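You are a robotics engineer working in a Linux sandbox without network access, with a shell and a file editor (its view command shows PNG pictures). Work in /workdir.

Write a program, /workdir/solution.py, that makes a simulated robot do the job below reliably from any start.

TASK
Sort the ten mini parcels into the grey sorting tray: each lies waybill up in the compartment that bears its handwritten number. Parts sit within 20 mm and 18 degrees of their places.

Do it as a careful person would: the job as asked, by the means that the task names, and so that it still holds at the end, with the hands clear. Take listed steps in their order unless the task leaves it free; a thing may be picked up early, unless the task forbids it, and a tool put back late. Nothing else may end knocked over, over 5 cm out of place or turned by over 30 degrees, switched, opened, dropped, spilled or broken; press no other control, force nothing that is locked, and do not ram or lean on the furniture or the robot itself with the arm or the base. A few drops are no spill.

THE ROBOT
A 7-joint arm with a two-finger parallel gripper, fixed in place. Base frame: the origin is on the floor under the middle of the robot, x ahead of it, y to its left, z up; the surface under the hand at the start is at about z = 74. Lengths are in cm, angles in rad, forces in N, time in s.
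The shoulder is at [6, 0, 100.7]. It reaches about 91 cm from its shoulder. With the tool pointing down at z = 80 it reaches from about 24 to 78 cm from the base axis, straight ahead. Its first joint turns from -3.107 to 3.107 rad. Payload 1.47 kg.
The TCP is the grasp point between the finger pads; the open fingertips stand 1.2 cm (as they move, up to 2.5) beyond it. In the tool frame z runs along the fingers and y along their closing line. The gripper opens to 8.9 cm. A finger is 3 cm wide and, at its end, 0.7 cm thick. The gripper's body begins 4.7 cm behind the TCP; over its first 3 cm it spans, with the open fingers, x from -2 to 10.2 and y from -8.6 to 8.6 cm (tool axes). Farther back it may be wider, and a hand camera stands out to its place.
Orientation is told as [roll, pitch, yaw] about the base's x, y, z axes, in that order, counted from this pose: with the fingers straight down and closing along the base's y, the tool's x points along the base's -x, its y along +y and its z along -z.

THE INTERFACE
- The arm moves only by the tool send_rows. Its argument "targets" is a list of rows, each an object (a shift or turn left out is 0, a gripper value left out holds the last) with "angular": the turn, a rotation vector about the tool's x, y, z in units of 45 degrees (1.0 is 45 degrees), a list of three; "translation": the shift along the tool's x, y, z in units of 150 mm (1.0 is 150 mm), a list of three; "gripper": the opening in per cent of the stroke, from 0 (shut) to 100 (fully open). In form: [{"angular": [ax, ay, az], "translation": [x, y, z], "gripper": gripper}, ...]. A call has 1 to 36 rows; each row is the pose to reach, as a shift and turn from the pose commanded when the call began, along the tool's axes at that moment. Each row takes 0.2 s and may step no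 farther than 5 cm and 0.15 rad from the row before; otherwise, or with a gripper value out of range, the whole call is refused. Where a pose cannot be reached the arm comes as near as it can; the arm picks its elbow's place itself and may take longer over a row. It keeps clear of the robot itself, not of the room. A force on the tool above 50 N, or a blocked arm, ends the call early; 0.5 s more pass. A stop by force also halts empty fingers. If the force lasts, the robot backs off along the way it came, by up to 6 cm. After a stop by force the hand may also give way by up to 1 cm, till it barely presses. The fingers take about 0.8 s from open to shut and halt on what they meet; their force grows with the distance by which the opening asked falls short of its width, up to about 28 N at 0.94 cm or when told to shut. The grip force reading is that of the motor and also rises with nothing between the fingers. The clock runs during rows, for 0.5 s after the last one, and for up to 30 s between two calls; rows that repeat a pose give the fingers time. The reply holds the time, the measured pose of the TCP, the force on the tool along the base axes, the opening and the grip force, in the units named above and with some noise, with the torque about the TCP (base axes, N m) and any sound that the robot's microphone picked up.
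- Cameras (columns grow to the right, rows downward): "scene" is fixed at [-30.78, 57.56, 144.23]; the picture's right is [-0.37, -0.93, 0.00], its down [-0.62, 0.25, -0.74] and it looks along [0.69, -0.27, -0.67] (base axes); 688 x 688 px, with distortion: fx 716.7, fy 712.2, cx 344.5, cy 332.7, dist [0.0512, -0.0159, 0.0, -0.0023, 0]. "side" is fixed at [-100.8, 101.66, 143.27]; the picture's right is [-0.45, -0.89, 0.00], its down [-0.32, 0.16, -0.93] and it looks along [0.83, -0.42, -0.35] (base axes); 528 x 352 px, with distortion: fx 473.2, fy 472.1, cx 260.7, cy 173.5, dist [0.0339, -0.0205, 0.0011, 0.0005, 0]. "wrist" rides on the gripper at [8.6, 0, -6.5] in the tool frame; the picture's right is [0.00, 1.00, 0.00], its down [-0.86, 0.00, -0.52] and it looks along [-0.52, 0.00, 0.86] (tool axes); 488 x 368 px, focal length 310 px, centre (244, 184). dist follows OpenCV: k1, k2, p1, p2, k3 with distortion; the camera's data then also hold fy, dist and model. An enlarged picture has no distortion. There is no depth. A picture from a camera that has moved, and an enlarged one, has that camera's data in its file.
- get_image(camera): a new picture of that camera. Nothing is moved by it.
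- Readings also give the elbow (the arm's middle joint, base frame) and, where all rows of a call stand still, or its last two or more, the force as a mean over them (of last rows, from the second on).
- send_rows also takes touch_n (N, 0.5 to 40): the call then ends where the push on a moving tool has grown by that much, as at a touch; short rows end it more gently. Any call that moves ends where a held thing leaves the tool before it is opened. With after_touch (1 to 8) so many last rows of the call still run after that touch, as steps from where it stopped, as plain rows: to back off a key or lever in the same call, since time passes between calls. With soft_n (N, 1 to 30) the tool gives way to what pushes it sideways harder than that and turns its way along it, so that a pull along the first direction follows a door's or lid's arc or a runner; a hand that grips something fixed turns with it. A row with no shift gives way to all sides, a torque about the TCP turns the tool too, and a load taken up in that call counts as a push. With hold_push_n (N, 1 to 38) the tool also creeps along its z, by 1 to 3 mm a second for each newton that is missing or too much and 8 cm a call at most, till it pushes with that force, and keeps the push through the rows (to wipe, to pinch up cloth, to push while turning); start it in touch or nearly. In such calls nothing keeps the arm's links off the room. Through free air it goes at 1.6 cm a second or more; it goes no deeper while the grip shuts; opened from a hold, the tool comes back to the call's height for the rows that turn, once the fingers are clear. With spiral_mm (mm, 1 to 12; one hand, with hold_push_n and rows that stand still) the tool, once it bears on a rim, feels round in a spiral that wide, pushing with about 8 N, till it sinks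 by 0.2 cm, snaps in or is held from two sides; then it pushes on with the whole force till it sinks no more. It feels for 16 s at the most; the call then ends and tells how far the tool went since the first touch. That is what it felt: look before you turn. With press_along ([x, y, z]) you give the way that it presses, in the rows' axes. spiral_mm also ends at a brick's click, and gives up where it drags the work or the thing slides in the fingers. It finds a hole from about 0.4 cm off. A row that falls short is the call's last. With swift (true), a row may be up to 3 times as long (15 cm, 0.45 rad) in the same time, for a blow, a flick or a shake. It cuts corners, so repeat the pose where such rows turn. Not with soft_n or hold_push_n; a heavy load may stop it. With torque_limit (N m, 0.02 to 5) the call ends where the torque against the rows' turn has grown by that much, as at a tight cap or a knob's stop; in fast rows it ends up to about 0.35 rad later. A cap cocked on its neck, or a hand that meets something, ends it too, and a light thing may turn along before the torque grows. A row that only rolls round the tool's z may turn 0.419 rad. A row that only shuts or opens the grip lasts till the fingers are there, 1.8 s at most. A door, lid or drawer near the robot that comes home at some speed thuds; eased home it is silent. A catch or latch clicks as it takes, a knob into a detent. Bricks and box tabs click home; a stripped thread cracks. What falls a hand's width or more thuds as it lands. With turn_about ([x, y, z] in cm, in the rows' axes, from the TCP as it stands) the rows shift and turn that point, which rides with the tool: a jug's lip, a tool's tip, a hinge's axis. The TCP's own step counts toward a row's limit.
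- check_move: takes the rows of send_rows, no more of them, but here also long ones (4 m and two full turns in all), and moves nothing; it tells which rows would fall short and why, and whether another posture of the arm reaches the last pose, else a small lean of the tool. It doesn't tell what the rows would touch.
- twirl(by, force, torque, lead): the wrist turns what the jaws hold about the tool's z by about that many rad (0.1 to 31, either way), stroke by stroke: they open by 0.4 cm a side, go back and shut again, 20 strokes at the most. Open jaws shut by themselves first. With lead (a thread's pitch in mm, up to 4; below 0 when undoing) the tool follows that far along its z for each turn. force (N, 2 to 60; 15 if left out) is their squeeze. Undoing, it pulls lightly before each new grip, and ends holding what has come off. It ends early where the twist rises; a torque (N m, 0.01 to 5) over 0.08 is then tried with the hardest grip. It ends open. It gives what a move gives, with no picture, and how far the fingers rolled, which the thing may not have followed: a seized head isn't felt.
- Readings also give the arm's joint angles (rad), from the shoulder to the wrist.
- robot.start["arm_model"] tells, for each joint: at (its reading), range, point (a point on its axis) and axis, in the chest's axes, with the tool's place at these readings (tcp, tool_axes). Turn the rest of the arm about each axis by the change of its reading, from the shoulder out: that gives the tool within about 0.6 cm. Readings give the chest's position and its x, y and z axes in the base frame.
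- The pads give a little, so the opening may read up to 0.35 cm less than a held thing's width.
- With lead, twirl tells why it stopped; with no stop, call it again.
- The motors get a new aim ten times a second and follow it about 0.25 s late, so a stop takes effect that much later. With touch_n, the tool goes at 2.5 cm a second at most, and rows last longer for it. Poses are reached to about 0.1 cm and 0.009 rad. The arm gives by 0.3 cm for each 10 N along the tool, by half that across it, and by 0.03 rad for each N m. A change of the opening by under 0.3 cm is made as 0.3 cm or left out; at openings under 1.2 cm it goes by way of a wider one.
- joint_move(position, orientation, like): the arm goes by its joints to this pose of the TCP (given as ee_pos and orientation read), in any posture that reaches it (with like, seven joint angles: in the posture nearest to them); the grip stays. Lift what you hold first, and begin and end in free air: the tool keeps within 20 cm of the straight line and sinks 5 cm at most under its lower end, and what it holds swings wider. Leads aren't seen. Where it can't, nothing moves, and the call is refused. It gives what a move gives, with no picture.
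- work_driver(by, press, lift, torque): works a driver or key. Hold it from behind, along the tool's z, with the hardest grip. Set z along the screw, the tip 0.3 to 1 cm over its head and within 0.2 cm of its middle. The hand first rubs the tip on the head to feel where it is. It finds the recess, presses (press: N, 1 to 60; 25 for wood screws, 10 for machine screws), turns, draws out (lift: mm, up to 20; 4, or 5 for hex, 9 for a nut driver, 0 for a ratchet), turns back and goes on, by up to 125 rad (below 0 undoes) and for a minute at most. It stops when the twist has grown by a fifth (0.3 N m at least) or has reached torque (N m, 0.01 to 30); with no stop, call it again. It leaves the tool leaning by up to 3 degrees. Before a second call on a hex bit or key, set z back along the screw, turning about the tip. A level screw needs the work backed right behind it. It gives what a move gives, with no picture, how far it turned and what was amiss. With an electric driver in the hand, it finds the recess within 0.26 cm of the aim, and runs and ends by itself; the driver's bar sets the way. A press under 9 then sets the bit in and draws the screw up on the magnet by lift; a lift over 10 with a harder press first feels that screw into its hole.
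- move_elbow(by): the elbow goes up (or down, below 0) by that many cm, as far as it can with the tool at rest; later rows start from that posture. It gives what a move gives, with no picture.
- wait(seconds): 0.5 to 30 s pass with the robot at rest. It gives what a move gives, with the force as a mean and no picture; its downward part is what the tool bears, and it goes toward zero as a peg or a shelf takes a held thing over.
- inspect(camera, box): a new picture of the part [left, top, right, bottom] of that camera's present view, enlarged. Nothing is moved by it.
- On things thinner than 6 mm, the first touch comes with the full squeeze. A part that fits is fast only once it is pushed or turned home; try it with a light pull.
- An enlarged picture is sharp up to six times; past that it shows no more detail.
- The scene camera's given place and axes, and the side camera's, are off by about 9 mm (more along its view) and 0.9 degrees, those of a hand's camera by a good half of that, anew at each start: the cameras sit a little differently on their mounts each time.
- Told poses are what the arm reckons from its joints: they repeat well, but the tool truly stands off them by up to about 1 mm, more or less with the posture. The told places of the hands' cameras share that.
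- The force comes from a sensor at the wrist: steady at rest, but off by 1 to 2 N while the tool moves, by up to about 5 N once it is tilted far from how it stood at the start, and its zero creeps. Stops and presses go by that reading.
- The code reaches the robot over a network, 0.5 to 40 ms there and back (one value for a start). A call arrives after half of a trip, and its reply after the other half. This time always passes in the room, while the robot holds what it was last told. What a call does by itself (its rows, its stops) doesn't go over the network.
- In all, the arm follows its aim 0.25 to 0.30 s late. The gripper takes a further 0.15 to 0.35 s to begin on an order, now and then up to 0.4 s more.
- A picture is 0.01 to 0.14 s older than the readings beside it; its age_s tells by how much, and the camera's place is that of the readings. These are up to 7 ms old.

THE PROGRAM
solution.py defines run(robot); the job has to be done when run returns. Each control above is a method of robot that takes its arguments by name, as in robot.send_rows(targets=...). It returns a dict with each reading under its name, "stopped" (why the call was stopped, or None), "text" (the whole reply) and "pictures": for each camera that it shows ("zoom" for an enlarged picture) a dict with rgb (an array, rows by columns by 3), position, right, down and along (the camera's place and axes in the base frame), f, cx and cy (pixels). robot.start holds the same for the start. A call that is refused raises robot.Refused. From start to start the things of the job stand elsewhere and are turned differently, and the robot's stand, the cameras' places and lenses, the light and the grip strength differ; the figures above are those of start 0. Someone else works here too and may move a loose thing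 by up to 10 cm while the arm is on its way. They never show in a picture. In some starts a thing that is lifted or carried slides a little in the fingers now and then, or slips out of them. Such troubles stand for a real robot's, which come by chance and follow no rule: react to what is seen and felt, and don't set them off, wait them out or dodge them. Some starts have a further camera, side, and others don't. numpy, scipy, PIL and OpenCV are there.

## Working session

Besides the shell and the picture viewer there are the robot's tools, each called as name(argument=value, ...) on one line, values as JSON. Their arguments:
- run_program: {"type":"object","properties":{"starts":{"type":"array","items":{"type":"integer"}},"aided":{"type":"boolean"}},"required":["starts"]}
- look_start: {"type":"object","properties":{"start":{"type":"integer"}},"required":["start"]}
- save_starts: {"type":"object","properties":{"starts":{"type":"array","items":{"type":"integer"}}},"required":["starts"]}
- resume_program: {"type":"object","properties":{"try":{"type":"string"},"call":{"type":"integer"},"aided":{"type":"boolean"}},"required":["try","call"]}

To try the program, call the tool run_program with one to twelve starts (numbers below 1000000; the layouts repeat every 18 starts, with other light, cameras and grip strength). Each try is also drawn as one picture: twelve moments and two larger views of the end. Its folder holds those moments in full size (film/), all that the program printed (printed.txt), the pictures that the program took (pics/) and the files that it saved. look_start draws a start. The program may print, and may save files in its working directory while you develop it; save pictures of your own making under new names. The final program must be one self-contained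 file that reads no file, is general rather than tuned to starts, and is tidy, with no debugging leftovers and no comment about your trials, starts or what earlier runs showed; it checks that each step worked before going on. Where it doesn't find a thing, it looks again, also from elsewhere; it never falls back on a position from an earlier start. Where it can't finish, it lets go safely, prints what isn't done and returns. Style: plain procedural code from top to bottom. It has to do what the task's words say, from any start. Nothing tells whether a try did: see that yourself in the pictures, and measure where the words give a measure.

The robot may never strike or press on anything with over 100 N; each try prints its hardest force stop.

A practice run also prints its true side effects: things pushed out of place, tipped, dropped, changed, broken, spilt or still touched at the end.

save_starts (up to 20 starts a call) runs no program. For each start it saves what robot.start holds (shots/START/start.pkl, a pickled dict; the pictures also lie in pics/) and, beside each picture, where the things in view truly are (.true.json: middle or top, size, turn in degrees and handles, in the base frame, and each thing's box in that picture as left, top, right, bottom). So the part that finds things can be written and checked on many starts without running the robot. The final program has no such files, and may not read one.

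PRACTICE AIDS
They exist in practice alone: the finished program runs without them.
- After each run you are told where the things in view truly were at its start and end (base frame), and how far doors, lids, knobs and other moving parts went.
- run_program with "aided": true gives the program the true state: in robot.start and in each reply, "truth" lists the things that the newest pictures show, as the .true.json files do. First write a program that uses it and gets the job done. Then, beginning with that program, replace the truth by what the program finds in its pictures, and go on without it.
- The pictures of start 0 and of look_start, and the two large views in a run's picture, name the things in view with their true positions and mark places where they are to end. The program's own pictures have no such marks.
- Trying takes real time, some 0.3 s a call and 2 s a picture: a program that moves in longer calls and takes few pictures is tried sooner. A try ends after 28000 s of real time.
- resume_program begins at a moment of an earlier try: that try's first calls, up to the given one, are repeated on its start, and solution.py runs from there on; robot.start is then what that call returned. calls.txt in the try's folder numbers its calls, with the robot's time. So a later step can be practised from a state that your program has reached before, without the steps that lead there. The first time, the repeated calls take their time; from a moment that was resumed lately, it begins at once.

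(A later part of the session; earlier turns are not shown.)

```bash
cd /workdir && cat dev/p2_arm.py dev/p3_move.py dev/p5_read.py
```

```text
# ---------------------------------------------------------------- the arm's model

def read_arm(start):
    model = start["arm_model"]
    chest = frame(np.transpose(start["chest axes"]), start["chest position"])
    axes = unit(np.array(model["axis"]) @ chest[:3, :3].T)
    tool = frame(Rotation.from_matrix(np.transpose(model["tool_axes"])).as_matrix(), model["tcp"])
    low, high = np.transpose(model["range"])
    return Record(at=np.array(model["at"]), low=low, high=high, axes=axes, tool=chest @ tool,
                  points=placed(chest, np.array(model["point"])),
                  cross=np.array([np.cross(np.eye(3), axis) for axis in axes]))


def forward(arm, joints):
    """Tool poses, joint places and joint axes for rows of joint angles."""
    rot, shift = np.tile(np.eye(3), (len(joints), 1, 1)), 0
    angles = (joints - arm.at).T[:, :, None, None]
    points, axes = [], []
    for point, axis, cross, angle in zip(arm.points, arm.axes, arm.cross, angles):
        points.append(rot @ point + shift)
        axes.append(rot @ axis)
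        rot = rot @ (np.eye(3) + np.sin(angle) * cross + (1 - np.cos(angle)) * (cross @ cross))
        shift = points[-1] - rot @ point
    return frame(rot, shift) @ arm.tool, np.stack(points, 1), np.stack(axes, 1)


def solve(arm, joints, goals, steps):
    """Reach the goals with the least joint motion, as the arm does; also tells which got there."""
    for step in range(steps + 1):
        tool, points, axes = forward(arm, joints)
        twist = Rotation.from_matrix(goals[:, :3, :3] @ tool[:, :3, :3].transpose(0, 2, 1))
        error = np.hstack([(goals - tool)[:, :3, 3] / 30, twist.as_rotvec()])
        if step == steps:
            return joints, np.abs(error).max(1) < 0.004
        lever = np.cross(axes, tool[:, None, :3, 3] - points) / 30
        columns = np.concatenate([lever, axes], 2)
        for _ in range(2):
            normal = columns.transpose(0, 2, 1) @ columns + 2e-4 * np.eye(6)
            change = (columns @ np.linalg.solve(normal, error[..., None]))[..., 0]
            change *= 0.5 / np.maximum(np.abs(change).max(1, keepdims=True), 0.5)
            stuck = ((joints >= arm.high) & (change > 0)) | ((joints <= arm.low) & (change < 0))
            if not stuck.any():
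                break
            columns = columns * ~stuck[..., None]
        joints = np.clip(joints + change, arm.low, arm.high)


def postures(arm, goals):
    """Elbow-up postures for the goals: which goal each is for, and its joint angles."""
    if not len(goals):
        return np.zeros(0, int), np.zeros((0, 7))
    wrist = goals[:, :3, 3] - 24 * goals[:, :3, 2] - arm.points[0]
    bearing = np.arctan2(wrist[:, 1], wrist[:, 0])
    roll = wrapped(bearing - np.arctan2(goals[:, 0, 1], -goals[:, 1, 1]))
    seeds = np.tile([0, 0.2, 0, 1.8, 0, 1.1, 0], (len(goals), 1))
    seeds[:, 0], seeds[:, 6] = bearing, roll
    seam = np.flatnonzero(np.abs(roll) > 2.4)
    other = seeds[seam].copy()
    other[:, 6] -= 2 * np.pi * np.sign(roll[seam])
    which = np.r_[np.arange(len(goals)), seam]
    seeds = np.clip(np.vstack([seeds, other]), arm.low, arm.high)
    for _ in range(4):
        seeds = solve(arm, seeds, goals[which], 3)[0]
        seeds[:, 0] += 0.6 * seeds[:, 2] * np.cos(seeds[:, 1])
        seeds[:, 2] *= 0.4
    joints, reached = solve(arm, seeds, goals[which], 12)
    reached &= strain(arm, joints) < 2.5
    return which[reached], joints[reached]


def strain(arm, joints):
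    """How awkward a posture is: elbow swung out, arm stretched or a joint near its end."""
    room = np.minimum(joints - arm.low, arm.high - joints)
    return (2 * np.abs(np.sin(joints[..., 1]) * np.sin(joints[..., 2]))
            + np.maximum(0.8 - joints[..., 3], 0) * 10
            + np.maximum(0.25 - room, 0).sum(-1) * 3)


def fingertip(gap):
    """How far the fingertips stand beyond the TCP."""
    return np.interp(gap, [3.7, 5.3, 6.4, 7.7, STROKE], [2.5, 2.3, 2.1, 1.7, 1.2])


def hand_balls(gap):
    """The hand as balls (x, y, z, radius) in the tool frame, the fingers' ones first."""
    y, tip = gap / 2, fingertip(gap)
    half = [(x, y + 0.35, tip - z, 0.35) for x in (-1.25, 0, 1.25) for z in (0.35, 1.5, 2.6, 3.7)]
    half += [(0, y + 0.7, tip - z, 0.6) for z in (1.4, 2.5, 3.6)]
    elbow = np.array([0, 4.9 + 0.33 * gap, tip - 6.2 - 0.2 * gap, 0.9])
    knuckle = np.array([0, y + 1.0, tip - 4.6, 0.9])
    half += [knuckle + (elbow - knuckle) * k for k in (0, 0.33, 0.67, 1)]
    half += [(0, 3.0, -7.0, 2.3), (0, 2.5, -10.5, 3.0), (0, 1.5, -14, 3.8)]
    middle = [(0, 0, -7.0, 2.4), (0, 0, -17, 5.0), (0, 0, -22, 4.5), (0, 0, -26, 4.5),
              (-3.9, 0, -9.2, 2.2), (-3.9, 0, -11, 2.2), (8.8, 0, -7.4, 2.5), (6.0, 0, -11, 1.5)]
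    return np.vstack([half, np.array(half) * [1, -1, 1, 1], middle])


def arm_balls(arm, joints):
    """Tool poses, and the arm's links as ball middles and radii."""
    tool, points, axes = forward(arm, joints)
    elbow, wrist = points[:, 3], points[:, 4]
    middles = [(points[:, 1] + points[:, 2]) / 2, points[:, 2], elbow, wrist - 26 * axes[:, 4],
               wrist - 17 * axes[:, 4], wrist - 9 * axes[:, 4], wrist + 2.5 * axes[:, 5],
               wrist - 2.5 * axes[:, 5], (wrist + points[:, 6]) / 2 - 4 * axes[:, 6]]
    return tool, np.stack(middles, 1), np.array([6.5, 7, 7, 6, 6, 6, 5.5, 5.5, 5])


def room_clearance(s, middles, radii, boxes):
    """Least distance, up to 3, of each set of balls from the table, the walls and the boxes.

    All sides of the table but the robot's count as walls."""
    x, y, z = np.moveaxis(local(s.table.pose, middles), -1, 0)
    length, depth, thickness = s.table.size
    free = np.minimum(length / 2 - np.abs(x), depth / 2 - y) - s.wall_margin
    free = np.minimum(free, z - thickness / 2)
    for box in boxes:
        low, high = corners(box).min(0) - 3, corners(box).max(0) + 3
        near = middles[..., 2] - radii < high[2]
        for k in range(2):
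            near &= (middles[..., k] + radii > low[k]) & (middles[..., k] - radii < high[k])
        free[near] = np.minimum(free[near], box_distance(box, middles[near]))
    return np.minimum((free - radii).min(-1), 3.0)


def hand_clearance(s, tools, gap, boxes):
    balls = hand_balls(gap)
    return room_clearance(s, placed(tools, balls[:, :3]), balls[:, 3], boxes)


def arm_clearance(s, joints, boxes):
    """Least distance of the links from the room, and of links and hand from the robot's stand."""
    tool, middles, radii = arm_balls(s.arm, joints)
    mast = np.linalg.norm(middles[..., :2] - CAMERA_MAST, axis=-1) - radii - 3.5
    balls = hand_balls(STROKE)
    ends = np.concatenate([placed(tool, balls[:, :3]), middles[:, 5:]], 1)
    reach = np.linalg.norm(ends[..., :2] - s.arm.points[0, :2], axis=-1)
    column = reach - np.r_[balls[:, 3], radii[5:]] - 9
    return np.minimum.reduce([room_clearance(s, middles, radii, boxes), mast.min(1), column.min(1)])


def obstacles(s, but=None):
    return [box for box in [s.tray] + s.parcels if box is not None and box is not but]


# ---------------------------------------------------------------- moving

def note(s, reply):
    """Keep the readings of a reply."""
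    axes = Rotation.from_euler("xyz", reply["orientation"]).as_matrix() @ TOOL_DOWN
    s.tool, s.joints = frame(axes, reply["ee_pos"]), np.array(reply["joint angles"])
    s.gap, s.stopped = reply["finger_gap"], reply["stopped"]
    return reply


def follow(s, poses, step=3.0, angle=0.12, **options):
    """Take the tool along straight lines through the poses; False if the arm was stopped."""
    knots = np.array([s.tool, *poses])
    shifts = np.diff(knots[:, :3, 3], axis=0)
    twists = Rotation.from_matrix(knots[1:, :3, :3] @ knots[:-1, :3, :3].transpose(0, 2, 1)).as_rotvec()
    spans = np.maximum(np.linalg.norm(shifts, axis=1) / step, np.linalg.norm(twists, axis=1) / angle)
    clock = np.r_[0, np.cumsum(spans + 1e-6)]
    places = np.interp(np.linspace(0, clock[-1], int(clock[-1]) + 2)[1:], clock, np.arange(len(knots)))
    leg = np.minimum(places.astype(int), len(spans) - 1)
    share = (places - leg)[:, None]
    path = frame(turn(share * twists[leg]) @ knots[leg, :3, :3], knots[leg, :3, 3] + share * shifts[leg])
    for part in np.array_split(path, int(np.ceil(len(path) / 36))):
        rows = [{"translation": (move[:3, 3] / 15).tolist(),
                 "angular": (Rotation.from_matrix(move[:3, :3]).as_rotvec() * 4 / np.pi).tolist()}
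                for move in np.linalg.inv(s.tool) @ part]
        note(s, s.robot.send_rows(targets=rows, **options))
        distance, twist = apart(s.tool, part[-1])
        if s.stopped or distance > 0.8 or twist > 0.06:
            return False
    return True


def set_grip(s, gap):
    note(s, s.robot.send_rows(targets=[{"gripper": float(np.clip(100 * gap / STROKE, 0, 100))}]))


def joint_way(s, goal):
    """Postures that lead the empty hand to a goal posture clear of everything, or None."""
    boxes, shares = obstacles(s), np.linspace(0, 1, 21)[:, None]

    def clearance(joints):
        tools = forward(s.arm, joints)[0]
        return np.minimum(hand_clearance(s, tools, s.gap, boxes), arm_clearance(s, joints, boxes))

    ends = clearance(np.array([s.joints, goal])) - 0.2
    needed = np.minimum(np.minimum(ends[0] + 8 * shares, ends[1] + 8 * (1 - shares)), 2.5)[:, 0]
    if (clearance(s.joints + shares * (goal - s.joints)) >= needed).all():
        return [goal]
    rng = np.random.default_rng(0)
    for spread in (0.15, 0.3, 0.5):
        detours = rng.normal(0, spread, (60, 7)) * [1, 1, 0.3, 1, 0.6, 1, 1]
        for detour in sorted(detours, key=np.linalg.norm):
            vias = [np.clip(s.joints + k * (goal - s.joints) + detour, s.arm.low, s.arm.high)
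                    for k in (0.15, 0.85)]
            knots = np.array([s.joints, *vias, goal])
            line = [np.interp(shares[:, 0], [0, 0.2, 0.8, 1], column) for column in knots.T]
            if (clearance(np.transpose(line)) >= needed).all():
                return vias + [goal]
    return None


def travel(s, goal):
    """Go to a posture by the joints; False if there is no way."""
    way = joint_way(s, goal)
    for joints in way or []:
        tool = forward(s.arm, joints[None])[0][0]
        angles = Rotation.from_matrix(tool[:3, :3] @ TOOL_DOWN).as_euler("xyz")
        try:
            note(s, s.robot.joint_move(position=tool[:3, 3].tolist(), orientation=angles.tolist(),
                                       like=joints.tolist()))
        except s.robot.Refused:
            return False
        if s.stopped:
            raise Trouble(f"the arm was stopped on its way: {s.stopped}")
    return way is not None


def aim_camera(s, target, eyes):
    """Look at the target from about the first of the eye places that the arm can take."""
    eyes = np.array(eyes)
    spins = np.arange(12) * np.pi / 6
    along = np.repeat(unit(target - eyes), len(spins), 0)
    level = np.tile(np.c_[np.cos(spins), np.sin(spins), 0 * spins], (len(eyes), 1))
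    right = unit(np.cross(level, along))
    cameras = frame(np.stack([right, np.cross(along, right), along], 2),
                    np.repeat(eyes, len(spins), 0))
    tools = cameras @ np.linalg.inv(s.mount)
    boxes = obstacles(s)
    usable = np.flatnonzero((hand_clearance(s, tools, s.gap, boxes) > 2.5)
                            & (tools[:, 2, 2] < -0.6))
    if not len(usable):
        return False
    which, joints = postures(s.arm, tools[usable])
    which = usable[which]
    cost = (np.abs(joints - s.joints).max(1) + strain(s.arm, joints) + 4 * tools[which, 2, 2]
            + 3 * (which // len(spins)))
    clear = arm_clearance(s, joints, boxes) > 2.5
    return any(travel(s, joints[k]) for k in [k for k in np.argsort(cost) if clear[k]][:4])


# ---------------------------------------------------------------- reading numbers

# Ways to write each digit: strokes parted by "/", through points xy on a 10 x 10 grid, y down.
DIGIT_STROKES = {
    0: ["40 12 05 17 49 87 94 82 50 40"],
    1: ["50 59", "22 50/50 59", "12 50/50 59/09 99"],
    2: ["02 20 60 82 65 09/09 99", "12 40 82 56 09/09 99"],
    3: ["11 40 71 73 44/44 85 87 59 08", "01 40 82 44/44 96 79 39 07", "10 80/80 44/44 85 87 59 08"],
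    4: ["70 06/06 96/70 79", "30 06/06 96/72 79"],
    5: ["90 20/20 14/14 53 85 87 59 08", "80 10/10 04/04 43 86 69 39 07"],
    6: ["70 32 06 18 49 87 75 44 06", "81 50 12 05 18 49 88 85 53 05"],
    7: ["00 90/90 39", "00 90/90 54 39", "00 90/90 39/35 85"],
    8: ["44 12 20 70 82 54 06 29 79 96 44", "81 50 11 23 75 87 49 17 35 73 81"],
    9: ["29 67 93 81 50 12 24 55 93", "18 49 87 94 81 50 11 14 46 94", "81 40 02 34 82/80 69"],
}


def describe(ink):
    """The directions of a digit's borders, zone by zone, freed of its slant and size."""
    y, x = np.nonzero(ink)
    slant = np.clip(np.mean((x - x.mean()) * (y - y.mean())) / (y.var() + 1e-6), -0.6, 0.6)
    upright = x - slant * y
    high = np.ptp(y) + 1
    wide = max(np.ptp(upright) + 1, 0.5 * high)
    left = (upright.min() + upright.max() - wide) / 2
    rows, columns = np.mgrid[-6:46, -6:46] / 39
    down = y.min() + rows * high
    image = sample(ink, np.dstack([left + columns * wide + slant * down, down]))
    dy, dx = np.gradient(ndimage.gaussian_filter(image, 1.3))
    angle, strength = np.arctan2(dy, dx), np.hypot(dx, dy)
    layers = [strength * np.maximum(1 - np.abs(wrapped(angle - k * np.pi / 4)) / (np.pi / 4), 0)
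              for k in range(8)]
    return unit(np.sqrt(ndimage.gaussian_filter(layers, (0, 3.5, 3.5))[:, 6::8, 6::8]).ravel())


def digit_samples():
    """For each digit, descriptions of it written in many slightly different hands."""
    rng, samples = np.random.default_rng(0), [[] for _ in range(10)]
    for digit, forms in DIGIT_STROKES.items():
        for form, _ in itertools.product(forms, range(30)):
            ink, pen = np.zeros((110, 110), np.uint8), int(rng.integers(6, 12))
            shaken = np.stack(np.mgrid[:10, :10], -1) + ndimage.gaussian_filter(
                rng.normal(0, 2.0, (10, 10, 2)), (1.5, 1.5, 0))
            for stroke in form.split("/"):
                knots = np.array([shaken[int(x), int(y)] for x, y in stroke.split()])
                run = np.r_[0, np.cumsum(np.linalg.norm(np.diff(knots, axis=0), axis=1) ** 0.5)]
                line = interpolate.CubicSpline(run, knots)(np.linspace(0, run[-1], 50))
                cv2.polylines(ink, [(line * [4.4, 7.2] + [34, 22]).astype(np.int32)], False, 1, pen)
            samples[digit].append(describe(ink))
    return [np.array(rows) for rows in samples]


def read_digits(s, ink):
    """How badly an upright two-digit number fits each of the numbers from 0 to 99."""
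    y, x = np.nonzero(ink)
    blots, count = ndimage.label(ink)
    cuts = []
    for slant in np.linspace(-0.5, 0.3, 9):
        across = x - slant * y
        for share in np.linspace(0.22, 0.7, 25):
            offset = across - across.min() - share * np.ptp(across)
            cuts.append(((np.abs(offset) < 1).sum() + 3 * abs(share - 0.48), offset > 0))
    misfit, tried = np.full(100, 2.0), []
    for _, right in sorted(cuts, key=lambda cut: cut[0])[:40]:
        sides = ndimage.mean(right, blots[y, x], np.arange(1, count + 1))[blots[y, x] - 1]
        right = np.where(np.abs(sides - 0.5) > 0.38, sides > 0.5, right)
        if 0.15 < right.mean() < 0.85 and len(tried) < 4 and all((right != r).mean() > 0.04 for r in tried):
            tried.append(right)
            costs = []
            for side in (~right, right):
                digit = np.zeros(ink.shape, bool)
                digit[y[side], x[side]] = True
                description = describe(digit)
                costs.append([1 - (rows @ description).max() for rows in s.digits])
            misfit = np.minimum(misfit, np.add.outer(*costs).ravel())
    return misfit


def face_sheet(pose, length, width, pitch):
    """Points of a face as seen from its z, with its x upward; the pose is that of its middle."""
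    down, right = np.meshgrid(np.arange(-length / 2, length / 2, pitch),
                              np.arange(-width / 2, width / 2, pitch), indexing="ij")
    return placed(pose, np.dstack([-down, -right, 0 * down]))


def paper_and_ink(colour, grey):
    """The sheet of paper in an upright picture, from its colour, and the dark ink on it."""
    patches, count = ndimage.label(grown(colour, -2))
    if count == 0:
        return None, None
    largest = grown(patches == np.argmax(np.bincount(patches[patches > 0])), 2)
    paper = np.zeros(grey.shape, np.uint8)
    cv2.fillConvexPoly(paper, cv2.convexHull(cv2.findNonZero(largest.astype(np.uint8))), 1)
    bright = ndimage.gaussian_filter(ndimage.grey_closing(grey * paper, 25), 3)
    return paper > 0, grown(paper, -2) & (grey < 0.58 * bright)


def tall_writing(ink, least):
    """The ink in the band of rows that its blots taller than least take up, or None."""
    blots, _ = ndimage.label(ink)
    spans = [rows for rows, _ in ndimage.find_objects(blots)]
    tall = [rows for rows in spans if rows.stop - rows.start > least]
    if not tall:
        return None
    top, bottom = min(rows.start for rows in tall), max(rows.stop for rows in tall)
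    areas = np.bincount(blots.ravel())[1:]
    within = [top - 3 < (rows.start + rows.stop) / 2 < bottom + 3 and area > least ** 2 / 25
              for rows, area in zip(spans, areas)]
    return np.r_[False, within][blots]


def compartments(s):
    """The poses of the middles of the compartments' floors, with x along their length."""
    pitch = (TRAY_SIZE[:2] - TRAY_SHEET) / [COLUMNS, ROWS]
    places = [[(column - (COLUMNS - 1) / 2) * pitch[0], ((ROWS - 1) / 2 - row) * pitch[1],
               TRAY_SHEET - TRAY_SIZE[2] / 2] for row in range(ROWS) for column in range(COLUMNS)]
    return s.tray.pose @ frame(turn(np.pi / 2 * UP), places)


def read_labels(s, views):
    """The number in each compartment, or None if one can't be read."""
    misfits = []
    for floor in compartments(s):
        readings = []
        for view in sorted(views, key=lambda view: abs(unit(local(floor, view.pose[:3, 3]))[1])):
            pixels = project(view, face_sheet(floor, 8, 6.6, 0.05))
            if len(readings) < 3 and sample(view.hidden, pixels, 1).max() == 0:
                yellow = grown(grown(sample(view.yellow, pixels) > 0.5, 6), -6)
                paper, ink = paper_and_ink(yellow, sample(view.rgb[..., 1], pixels))
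                ink = None if paper is None else tall_writing(ink, 35)
                if ink is not None:
                    readings.append([read_digits(s, ink), read_digits(s, ink[::-1, ::-1])])
        if not readings:
            return None
        misfits.append(np.median(readings, 0))
    misfits = np.array(misfits)
    upright = misfits[:, np.argmin(misfits.min(2).sum(0))]
    numbers = optimize.linear_sum_assignment(upright)[1]
    return numbers.tolist() if upright[np.arange(len(numbers)), numbers].max() < 0.3 else None


def read_waybill(s, parcel, view):
    """Note where the waybill sits on the parcel's top and how well it fits each compartment."""
    pitch, top = 0.025, parcel.pose @ frame(origin=parcel.size[2] / 2 * UP)
    sheet = face_sheet(top, parcel.size[0], parcel.size[1] + 0.2, pitch)
    pixels = project(view, sheet)
    grey = sample(view.rgb[..., 1], pixels)
    colour = (sample(paper_marks(view), pixels) > 0) & (grey > 0.6 * np.percentile(grey, 85))
    paper, ink = paper_and_ink(grown(grown(colour, 2), -2), grey)
    if paper is None or paper.mean() < 0.45:
        return False
    ink, half = grown(grown(ink, -2), 2), len(ink) // 2
    halves = [tall_writing(way[half:], 1.35 / pitch) for way in (ink, ink[::-1, ::-1])]
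    misfits = [read_digits(s, way)[s.numbers] for way in halves if way is not None]
    if not misfits or np.min(misfits) > 0.35:
        return False
    parcel.misfit = min(misfits, key=np.min)
    middle, sides, angle = cv2.minAreaRect(local(top, sheet[paper])[:, :2].astype(np.float32))
    parcel.paper = make_box(frame(turn(np.radians(angle) * UP), [*middle, parcel.size[2] / 2]),
                            [*sides, 0.01])
    return True


def assign_numbers(s):
    """Give each parcel that has been read its compartment, no two the same."""
    read = [parcel for parcel in s.parcels if parcel.misfit is not None]
    if read:
        for k, place in zip(*optimize.linear_sum_assignment([parcel.misfit for parcel in read])):
            read[k].place = place
```

```bash
cd /workdir && cat dev/p7_plan.py
```

```text
# ---------------------------------------------------------------- planning a pick and a place

HOVER = 9.0                               # the hand starts and ends a grasp this far back


def backed(tools, distance):
    return tools @ frame(origin=-distance * UP)


def tilt_cost(upward):
    """The cost of a tool's lean from the vertical, from the upward part of its z."""
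    lean = np.arccos(np.clip(-upward, -1, 1))
    return np.where(lean < 1.12, 0.8 * lean + lean ** 2, np.inf)


def grasp_poses(size, pose, axis, sign, lean, roll, offset, depth):
    """Tool poses that close along an axis of a parcel. The tool leans about that axis and rolls
    about its own x; it aims offset along the parcel, with the fingertips depth into it."""
    y = sign[:, None] * pose[:3, axis]
    z = unit(y[:, 2:] * y - UP)
    axes = np.stack([np.cross(y, z), y, z], 2) @ turn(lean[:, None] * [0, 1, 0])
    aim, back = offset[:, None] * [1.0, 0, 0], -axes[:, :, 2] @ pose[:3, :3]
    entry = ((size / 2 - np.sign(back) * aim) / (np.abs(back) + 1e-9)).min(1)
    pads = frame(axes, placed(pose, aim + back * (entry - depth / 2)[:, None]))
    tip = (depth / 2 - fingertip(size[axis]))[:, None] * UP
    return pads @ frame(turn(roll[:, None] * [1, 0, 0])) @ frame(origin=tip), pads @ frame(origin=tip)


def grasp_options(s, parcel, leans):
    """The grasps of a parcel that are clear of everything and within reach."""
    boxes, options = obstacles(s), []
    grid = np.array(list(itertools.product((-1, 1), np.radians(leans), np.radians([0, -5, 5, -10, 10, -16, 16, -23, 23]),
                                           (0, -1.2, 1.2, -2.4, 2.4), (3.4, 2.4, 1.8, 1.3))))
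    sign, lean, roll, offset, depth = grid.T
    for axis, (spare, extra) in itertools.product((1, 2), ((2.2, 0), (3.3, 0.3), (1.0, 1.0))):
        if abs(parcel.pose[2, axis]) > 0.72:
            continue
        opening = min(parcel.size[axis] + spare, STROKE)
        tools, squared = grasp_poses(parcel.size, parcel.pose, axis, sign, lean, roll, offset, depth)
        room = hand_clearance(s, tools, opening, boxes)
        cost = (extra + 0.3 * np.abs(offset) - 0.25 * depth + 8 * np.abs(roll) + tilt_cost(tools[:, 2, 2])
                - np.minimum(room, 0.7))
        good = np.flatnonzero((room > 0.2) & np.isfinite(cost))
        for gap, distance in ((opening, 3), (opening, HOVER), (parcel.size[axis], 0)):
            others = boxes if distance else obstacles(s, parcel)
            good = good[hand_clearance(s, backed(tools[good], distance), gap, others) > 0.2]
        which, joints = postures(s.arm, tools[good])
        if not len(which):
            continue
        which = good[which]
        hover, reached = solve(s.arm, joints, backed(tools[which], HOVER), 5)
        reached &= (strain(s.arm, hover) < 2.5) & (arm_clearance(s, joints, boxes) > 1.5)
        reached &= arm_clearance(s, hover, boxes) > 1.5
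        holds = np.linalg.inv(squared) @ parcel.pose
        total = cost[which] + strain(s.arm, joints)
        options += [Record(tool=tools[k], joints=joints[n], hover=hover[n], hold=holds[k], cost=total[n],
                           width=parcel.size[axis], opening=opening,
                           kind=(axis, sign[k], lean[k], depth[k], joints[n, 6] > 0))
                    for n, k in enumerate(which) if reached[n]]
    cheapest = {}
    for option in sorted(options, key=lambda option: option.cost):
        cheapest.setdefault(option.kind, option)
    return list(cheapest.values())


def tray_goals(s, parcel):
    """Poses in which to let a parcel go in its compartment: flat, or tipped about a long edge
    to keep the hand off a wall."""
    floor, (_, width, height) = compartments(s)[parcel.place], parcel.size
    slack = max(((TRAY_SIZE[0] - TRAY_SHEET) / COLUMNS - TRAY_SHEET - width) / 2 - 0.3, 0)
    goals = []
    for way, roll, shift, lift in itertools.product((0, np.pi), np.radians([0, 7, -7, 12, -12, 17, -17, 21, -21, 25, -25]),
                                                    (0, -0.5, 0.5, -1, 1), (0, 0.4, 0.9)):
        edge = np.array([0, -np.sign(roll) * width / 2, 0])
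        pose = (floor @ frame(turn([roll, 0, 0]), edge + [0, shift * min(slack, 0.6), lift])
                @ frame(turn(way * UP), height / 2 * UP - edge))
        goals.append((pose, 10 * abs(roll) + 0.5 * abs(shift) + 1.5 * lift))
    return Record(poses=np.array([g[0] for g in goals]), costs=np.array([g[1] for g in goals]),
                  in_tray=True)


def table_goals(s, parcel, ups):
    """Free places on the table for a parcel with one of these of its axes upward, from which
    its next step can be taken."""
    boxes, poses, costs = obstacles(s, parcel), [], []
    length, depth, _ = s.table.size
    spots = table_grid(s, 0, 3.5).reshape(-1, 3)
    x, y, _ = local(s.table.pose, spots).T
    room = np.min([box_distance(box, spots + UP) for box in boxes]
                  + [length / 2 - np.abs(x) - 3, depth / 2 - np.abs(y) - 3], 0)
    reach = np.linalg.norm(spots[:, :2] - s.arm.points[0, :2], axis=1)
    worth = (0.02 * np.linalg.norm(spots - parcel.pose[:3, 3], axis=1) - 0.2 * np.minimum(room, 11)
             + 0.06 * np.maximum(np.abs(reach - 48) - 8, 0))
    best = [k for k in np.argsort(worth) if room[k] > 4][:36]
    for up in ups:
        side = np.roll(np.abs(up), 1)
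        rest = np.array([side, np.cross(up, side), up], float)
        axes = turn(np.arange(12)[:, None] * np.pi / 6 * UP) @ s.table.pose[:3, :3] @ rest
        middles = spots[best] + half_height(rest, parcel.size) * UP
        found = frame(axes, middles[:, None]).reshape(-1, 4, 4)
        free = room_clearance(s, raised_skin(found, parcel.size), 0, boxes) > 1.5
        ready = np.zeros(len(found), bool)
        for axis, hold in next_holds(parcel.size, rest):
            tools = found @ hold
            open_gap = parcel.size[axis] + 2.2
            good = np.flatnonzero(free & ~ready & (hand_clearance(s, tools, open_gap, boxes) > 0.5)
                                  & (hand_clearance(s, backed(tools, HOVER), open_gap, boxes) > 2))
            which, joints = postures(s.arm, tools[good])
            if len(which):
                hover, reached = solve(s.arm, joints, backed(tools[good[which]], HOVER), 5)
                reached &= np.maximum(strain(s.arm, joints), strain(s.arm, hover)) < 1
                reached &= np.minimum(arm_clearance(s, joints, boxes), arm_clearance(s, hover, boxes)) > 2.5
                ready[good[which[reached]]] = True
        poses.append(found[free])
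        costs.append((np.repeat(worth[best], 12) + 4 * ~ready)[free])
    return Record(poses=np.concatenate(poses), costs=np.concatenate(costs), in_tray=False)


def skin(size):
    """Points all over a box."""
    shares = itertools.product(np.linspace(-0.5, 0.5, 5), (-0.5, 0, 0.5), (-0.5, 0.5))
    return np.array(list(shares)) * size


def raised_skin(poses, size):
    """The points of boxes that rest on the table, lifted to the height of the tray's rim."""
    points = placed(poses, skin(size))
    points[..., 2] = np.maximum(points[..., 2], points[..., 2].min(initial=1e3) + TRAY_SIZE[2])
    return points


def next_holds(size, rest):
    """Closing axes and tool poses, in a parcel's frame, that would serve its next step."""
    up = rest[2]
    if up[2] > 0.5:
        axis, sign, lean = 1, [-1, 1], [0, 0]
    elif abs(up[0]) > 0.5:
        axis, sign, lean = 1, [-1, -1, 1, 1], [-0.7, 0.9, -0.7, 0.9]
    else:
        axis, sign, lean = 1 if abs(up[2]) > 0.5 else 2, [-1, 1], [0.8, 0.8]
    none = np.zeros(len(sign))
    tools = grasp_poses(size, frame(rest), axis, np.array(sign), np.array(lean, float), none, none,
                        none + 2.4)[0]
    holds = np.linalg.inv(frame(rest)) @ tools
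    return [(axis, hold) for hold in holds if abs(up[0]) < 0.5 or hold[2, 2] < 0]


def find_route(s, parcel, grasp, goal):
    """Tool poses that carry a held parcel from where it is to above a goal pose of the tool: as
    low, as short and as little over other things as will do. None if there is no such way."""
    boxes, share = obstacles(s, parcel), np.linspace(0, 1, 41)
    ends = np.array([grasp.tool, goal])
    start, end = ends @ grasp.hold
    first, last = Rotation.from_matrix(ends[:, :3, :3] @ TOOL_DOWN).as_euler("ZXY")
    change = wrapped(last - first)
    bearings = np.arctan2(*(ends[:, :2, 3] - s.arm.points[0, :2]).T[::-1])
    swings = [swing for swing in change[0] + 2 * np.pi * np.array([-1, 0, 1])
              if abs(grasp.joints[6] + wrapped(np.diff(bearings)[0]) - swing) < 3.9]
    vias = np.vstack([(start + end)[:3, 3] / 2, table_grid(s, 0, 8)[1:, 1:].reshape(-1, 3) - 0.0])
    timings = [(2 * share, share),
               (np.interp(share, [0, 0.33, 0.67, 1], [0, 1, 1, 2]), np.clip(3 * share - 1, 0, 1))]
    bottoms = [pose[2, 3] - half_height(pose, parcel.size) - s.floor for pose in (start, end)]
    levels = [level for level in (3.0, 6.3, 9.0, 12.5, 17.0) if level > max(bottoms[1] + 1.5, bottoms[0] - 1)]
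    ways = []
    for via, (along, turned) in itertools.product(vias, timings):
        line = np.transpose([np.interp(along, [0, 1, 2], [start[k, 3], via[k], end[k, 3]]) for k in (0, 1)])
        points = np.c_[line, 0 * share + s.floor + 1]
        x, y, _ = local(s.table.pose, points).T
        edge = np.minimum(y + s.table.size[1] / 2, s.table.size[0] / 2 - np.abs(x))
        over = sum(box_distance(box, points) < 3 for box in boxes)
        steps = np.linalg.norm(np.diff(line, axis=0), axis=1)
        cost = steps @ (0.02 + 0.04 * over + 0.05 * np.maximum(8 - edge, 0))[1:] + 0.1 * (turned[1] == 0)
        ways += [(cost + 0.2 * level + 0.1 * abs(swing), line, turned, level, swing)
                 for level in levels for swing in swings]
    ways.sort(key=lambda way: way[0])
    tight = hand_clearance(s, ends, grasp.width, boxes) - 0.15
    needed = np.minimum(np.minimum(tight[0] + 8 * share, tight[1] + 8 * (1 - share)), 0.9)
    for k in range(0, min(len(ways), 600), 30):
        costs, lines, turned, level, swing = (np.array(part) for part in zip(*ways[k:k + 30]))
        angles = first + turned[..., None] * np.c_[swing, np.tile(change[1:], (len(swing), 1))][:, None]
        axes = Rotation.from_euler("ZXY", angles.reshape(-1, 3)).as_matrix() @ TOOL_DOWN
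        axes = axes.reshape(len(swing), -1, 3, 3) @ grasp.hold[:3, :3]
        heights = s.floor + level[:, None] + half_height(axes, parcel.size)
        carried = frame(axes, np.dstack([lines, heights]))
        paths = carried @ np.linalg.inv(grasp.hold)
        room = np.minimum(hand_clearance(s, paths, grasp.width, boxes),
                          room_clearance(s, placed(carried, skin(parcel.size)), 0, boxes))
        clear = (room >= needed).all(1)
        if not clear.any():
            continue
        paths, worst = paths[clear], 0
        joints = np.tile(grasp.joints, (len(paths), 1))
        for tools in [*paths.transpose(1, 0, 2, 3), np.tile(goal, (len(paths), 1, 1))]:
            joints, reached = solve(s.arm, joints, tools, 3)
            reached &= arm_clearance(s, joints, boxes) > 1
            worst = np.maximum(worst, np.where(reached, strain(s.arm, joints), np.inf))
        if worst.min() < 2.7:
            return paths[np.argmin(costs[clear] + np.where(worst < 2.7, worst, np.inf))]
    return None


def plan_carry(s, parcel, grasps, goals):
    """The best of the grasps and goals that go together, with the route between; or None."""
    if not grasps or not len(goals.poses):
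        return None
    boxes = obstacles(s, parcel)
    tools = goals.poses[None] @ np.linalg.inv([grasp.hold for grasp in grasps])[:, None]
    swing = 1 - np.einsum("gi,gki->gk", [grasp.tool[:3, 1] for grasp in grasps], tools[..., :3, 1])
    costs = (np.array([grasp.cost for grasp in grasps])[:, None] + goals.costs
             + tilt_cost(tools[..., 2, 2]) + 0.15 * swing)
    order = np.argsort(costs, axis=None)[:min(np.isfinite(costs).sum(), 20000)]
    tried = []
    for batch in np.array_split(order, len(order) // 500 + 1):
        g, k = np.unravel_index(batch, costs.shape)
        room = np.zeros(len(g))
        for width in {grasp.width for grasp in grasps}:
            same = np.array([grasps[n].width == width for n in g], bool)
            room[same] = hand_clearance(s, tools[g, k][same], width + (0.3 if goals.in_tray else 1.6), boxes)
        good = np.flatnonzero(room > (0.08 if goals.in_tray else 0.4))
        which, joints = postures(s.arm, tools[g, k][good])
        if not len(which):
            continue
        which = good[which]
        total = costs[g, k][which] + strain(s.arm, joints) - 2 * np.minimum(room[which], 0.5)
        total[arm_clearance(s, joints, boxes) < 1.5] = np.inf
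        for n in np.argsort(total)[:np.isfinite(total).sum()]:
            grasp, tool = grasps[g[which[n]]], tools[g[which[n]], k[which[n]]]
            if any(apart(grasp.tool, a)[1] < 0.15 and apart(tool, b)[1] < 0.15 and apart(tool, b)[0] < 8
                   and abs(grasp.joints[6] - roll) < 1 for a, b, roll in tried):
                continue
            route = find_route(s, parcel, grasp, tool)
            if route is not None:
                return Record(grasp=grasp, goals=goals, goal=goals.poses[k[which[n]]], route=route)
            tried.append((grasp.tool, tool, grasp.joints[6]))
            if len(tried) == 10:
                return None
    return None


def upward_axis(pose):
    """The axis of a box that points most nearly up, in its own frame."""
    axis = np.argmax(np.abs(pose[2, :3]))
    return np.eye(3)[axis] * np.sign(pose[2, axis])


def plan_step(s, parcel):
    """A parcel's next step: into the tray if its waybill is up, from its end onto its back, and
    from any other side onto its end. Failing that, to a roomier place as it lies."""
    up, upright = upward_axis(parcel.pose), range(-30, 31, 10)
    plan = None
    if up[2] > 0.5:
        if parcel.place is not None and compartment_is_free(s, parcel):
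            plan = plan_carry(s, parcel, grasp_options(s, parcel, upright), tray_goals(s, parcel))
    elif on_table(s, parcel):
        ups = [UP] if abs(up[0]) > 0.5 else [[1, 0, 0], [-1, 0, 0]]
        grasps = grasp_options(s, parcel, [-60, -50, -40, -30, 30, 40, 50, 60])
        plan = plan_carry(s, parcel, grasps, table_goals(s, parcel, ups))
    return plan or plan_carry(s, parcel, grasp_options(s, parcel, upright), table_goals(s, parcel, [up]))


def compartment_is_free(s, parcel):
    space = make_box(raised(compartments(s)[parcel.place], 4), [11, 6, 8])
    return all(box_distance(space, placed(other.pose, skin(other.size))).min() > 0
               for other in s.parcels if other is not parcel)
```

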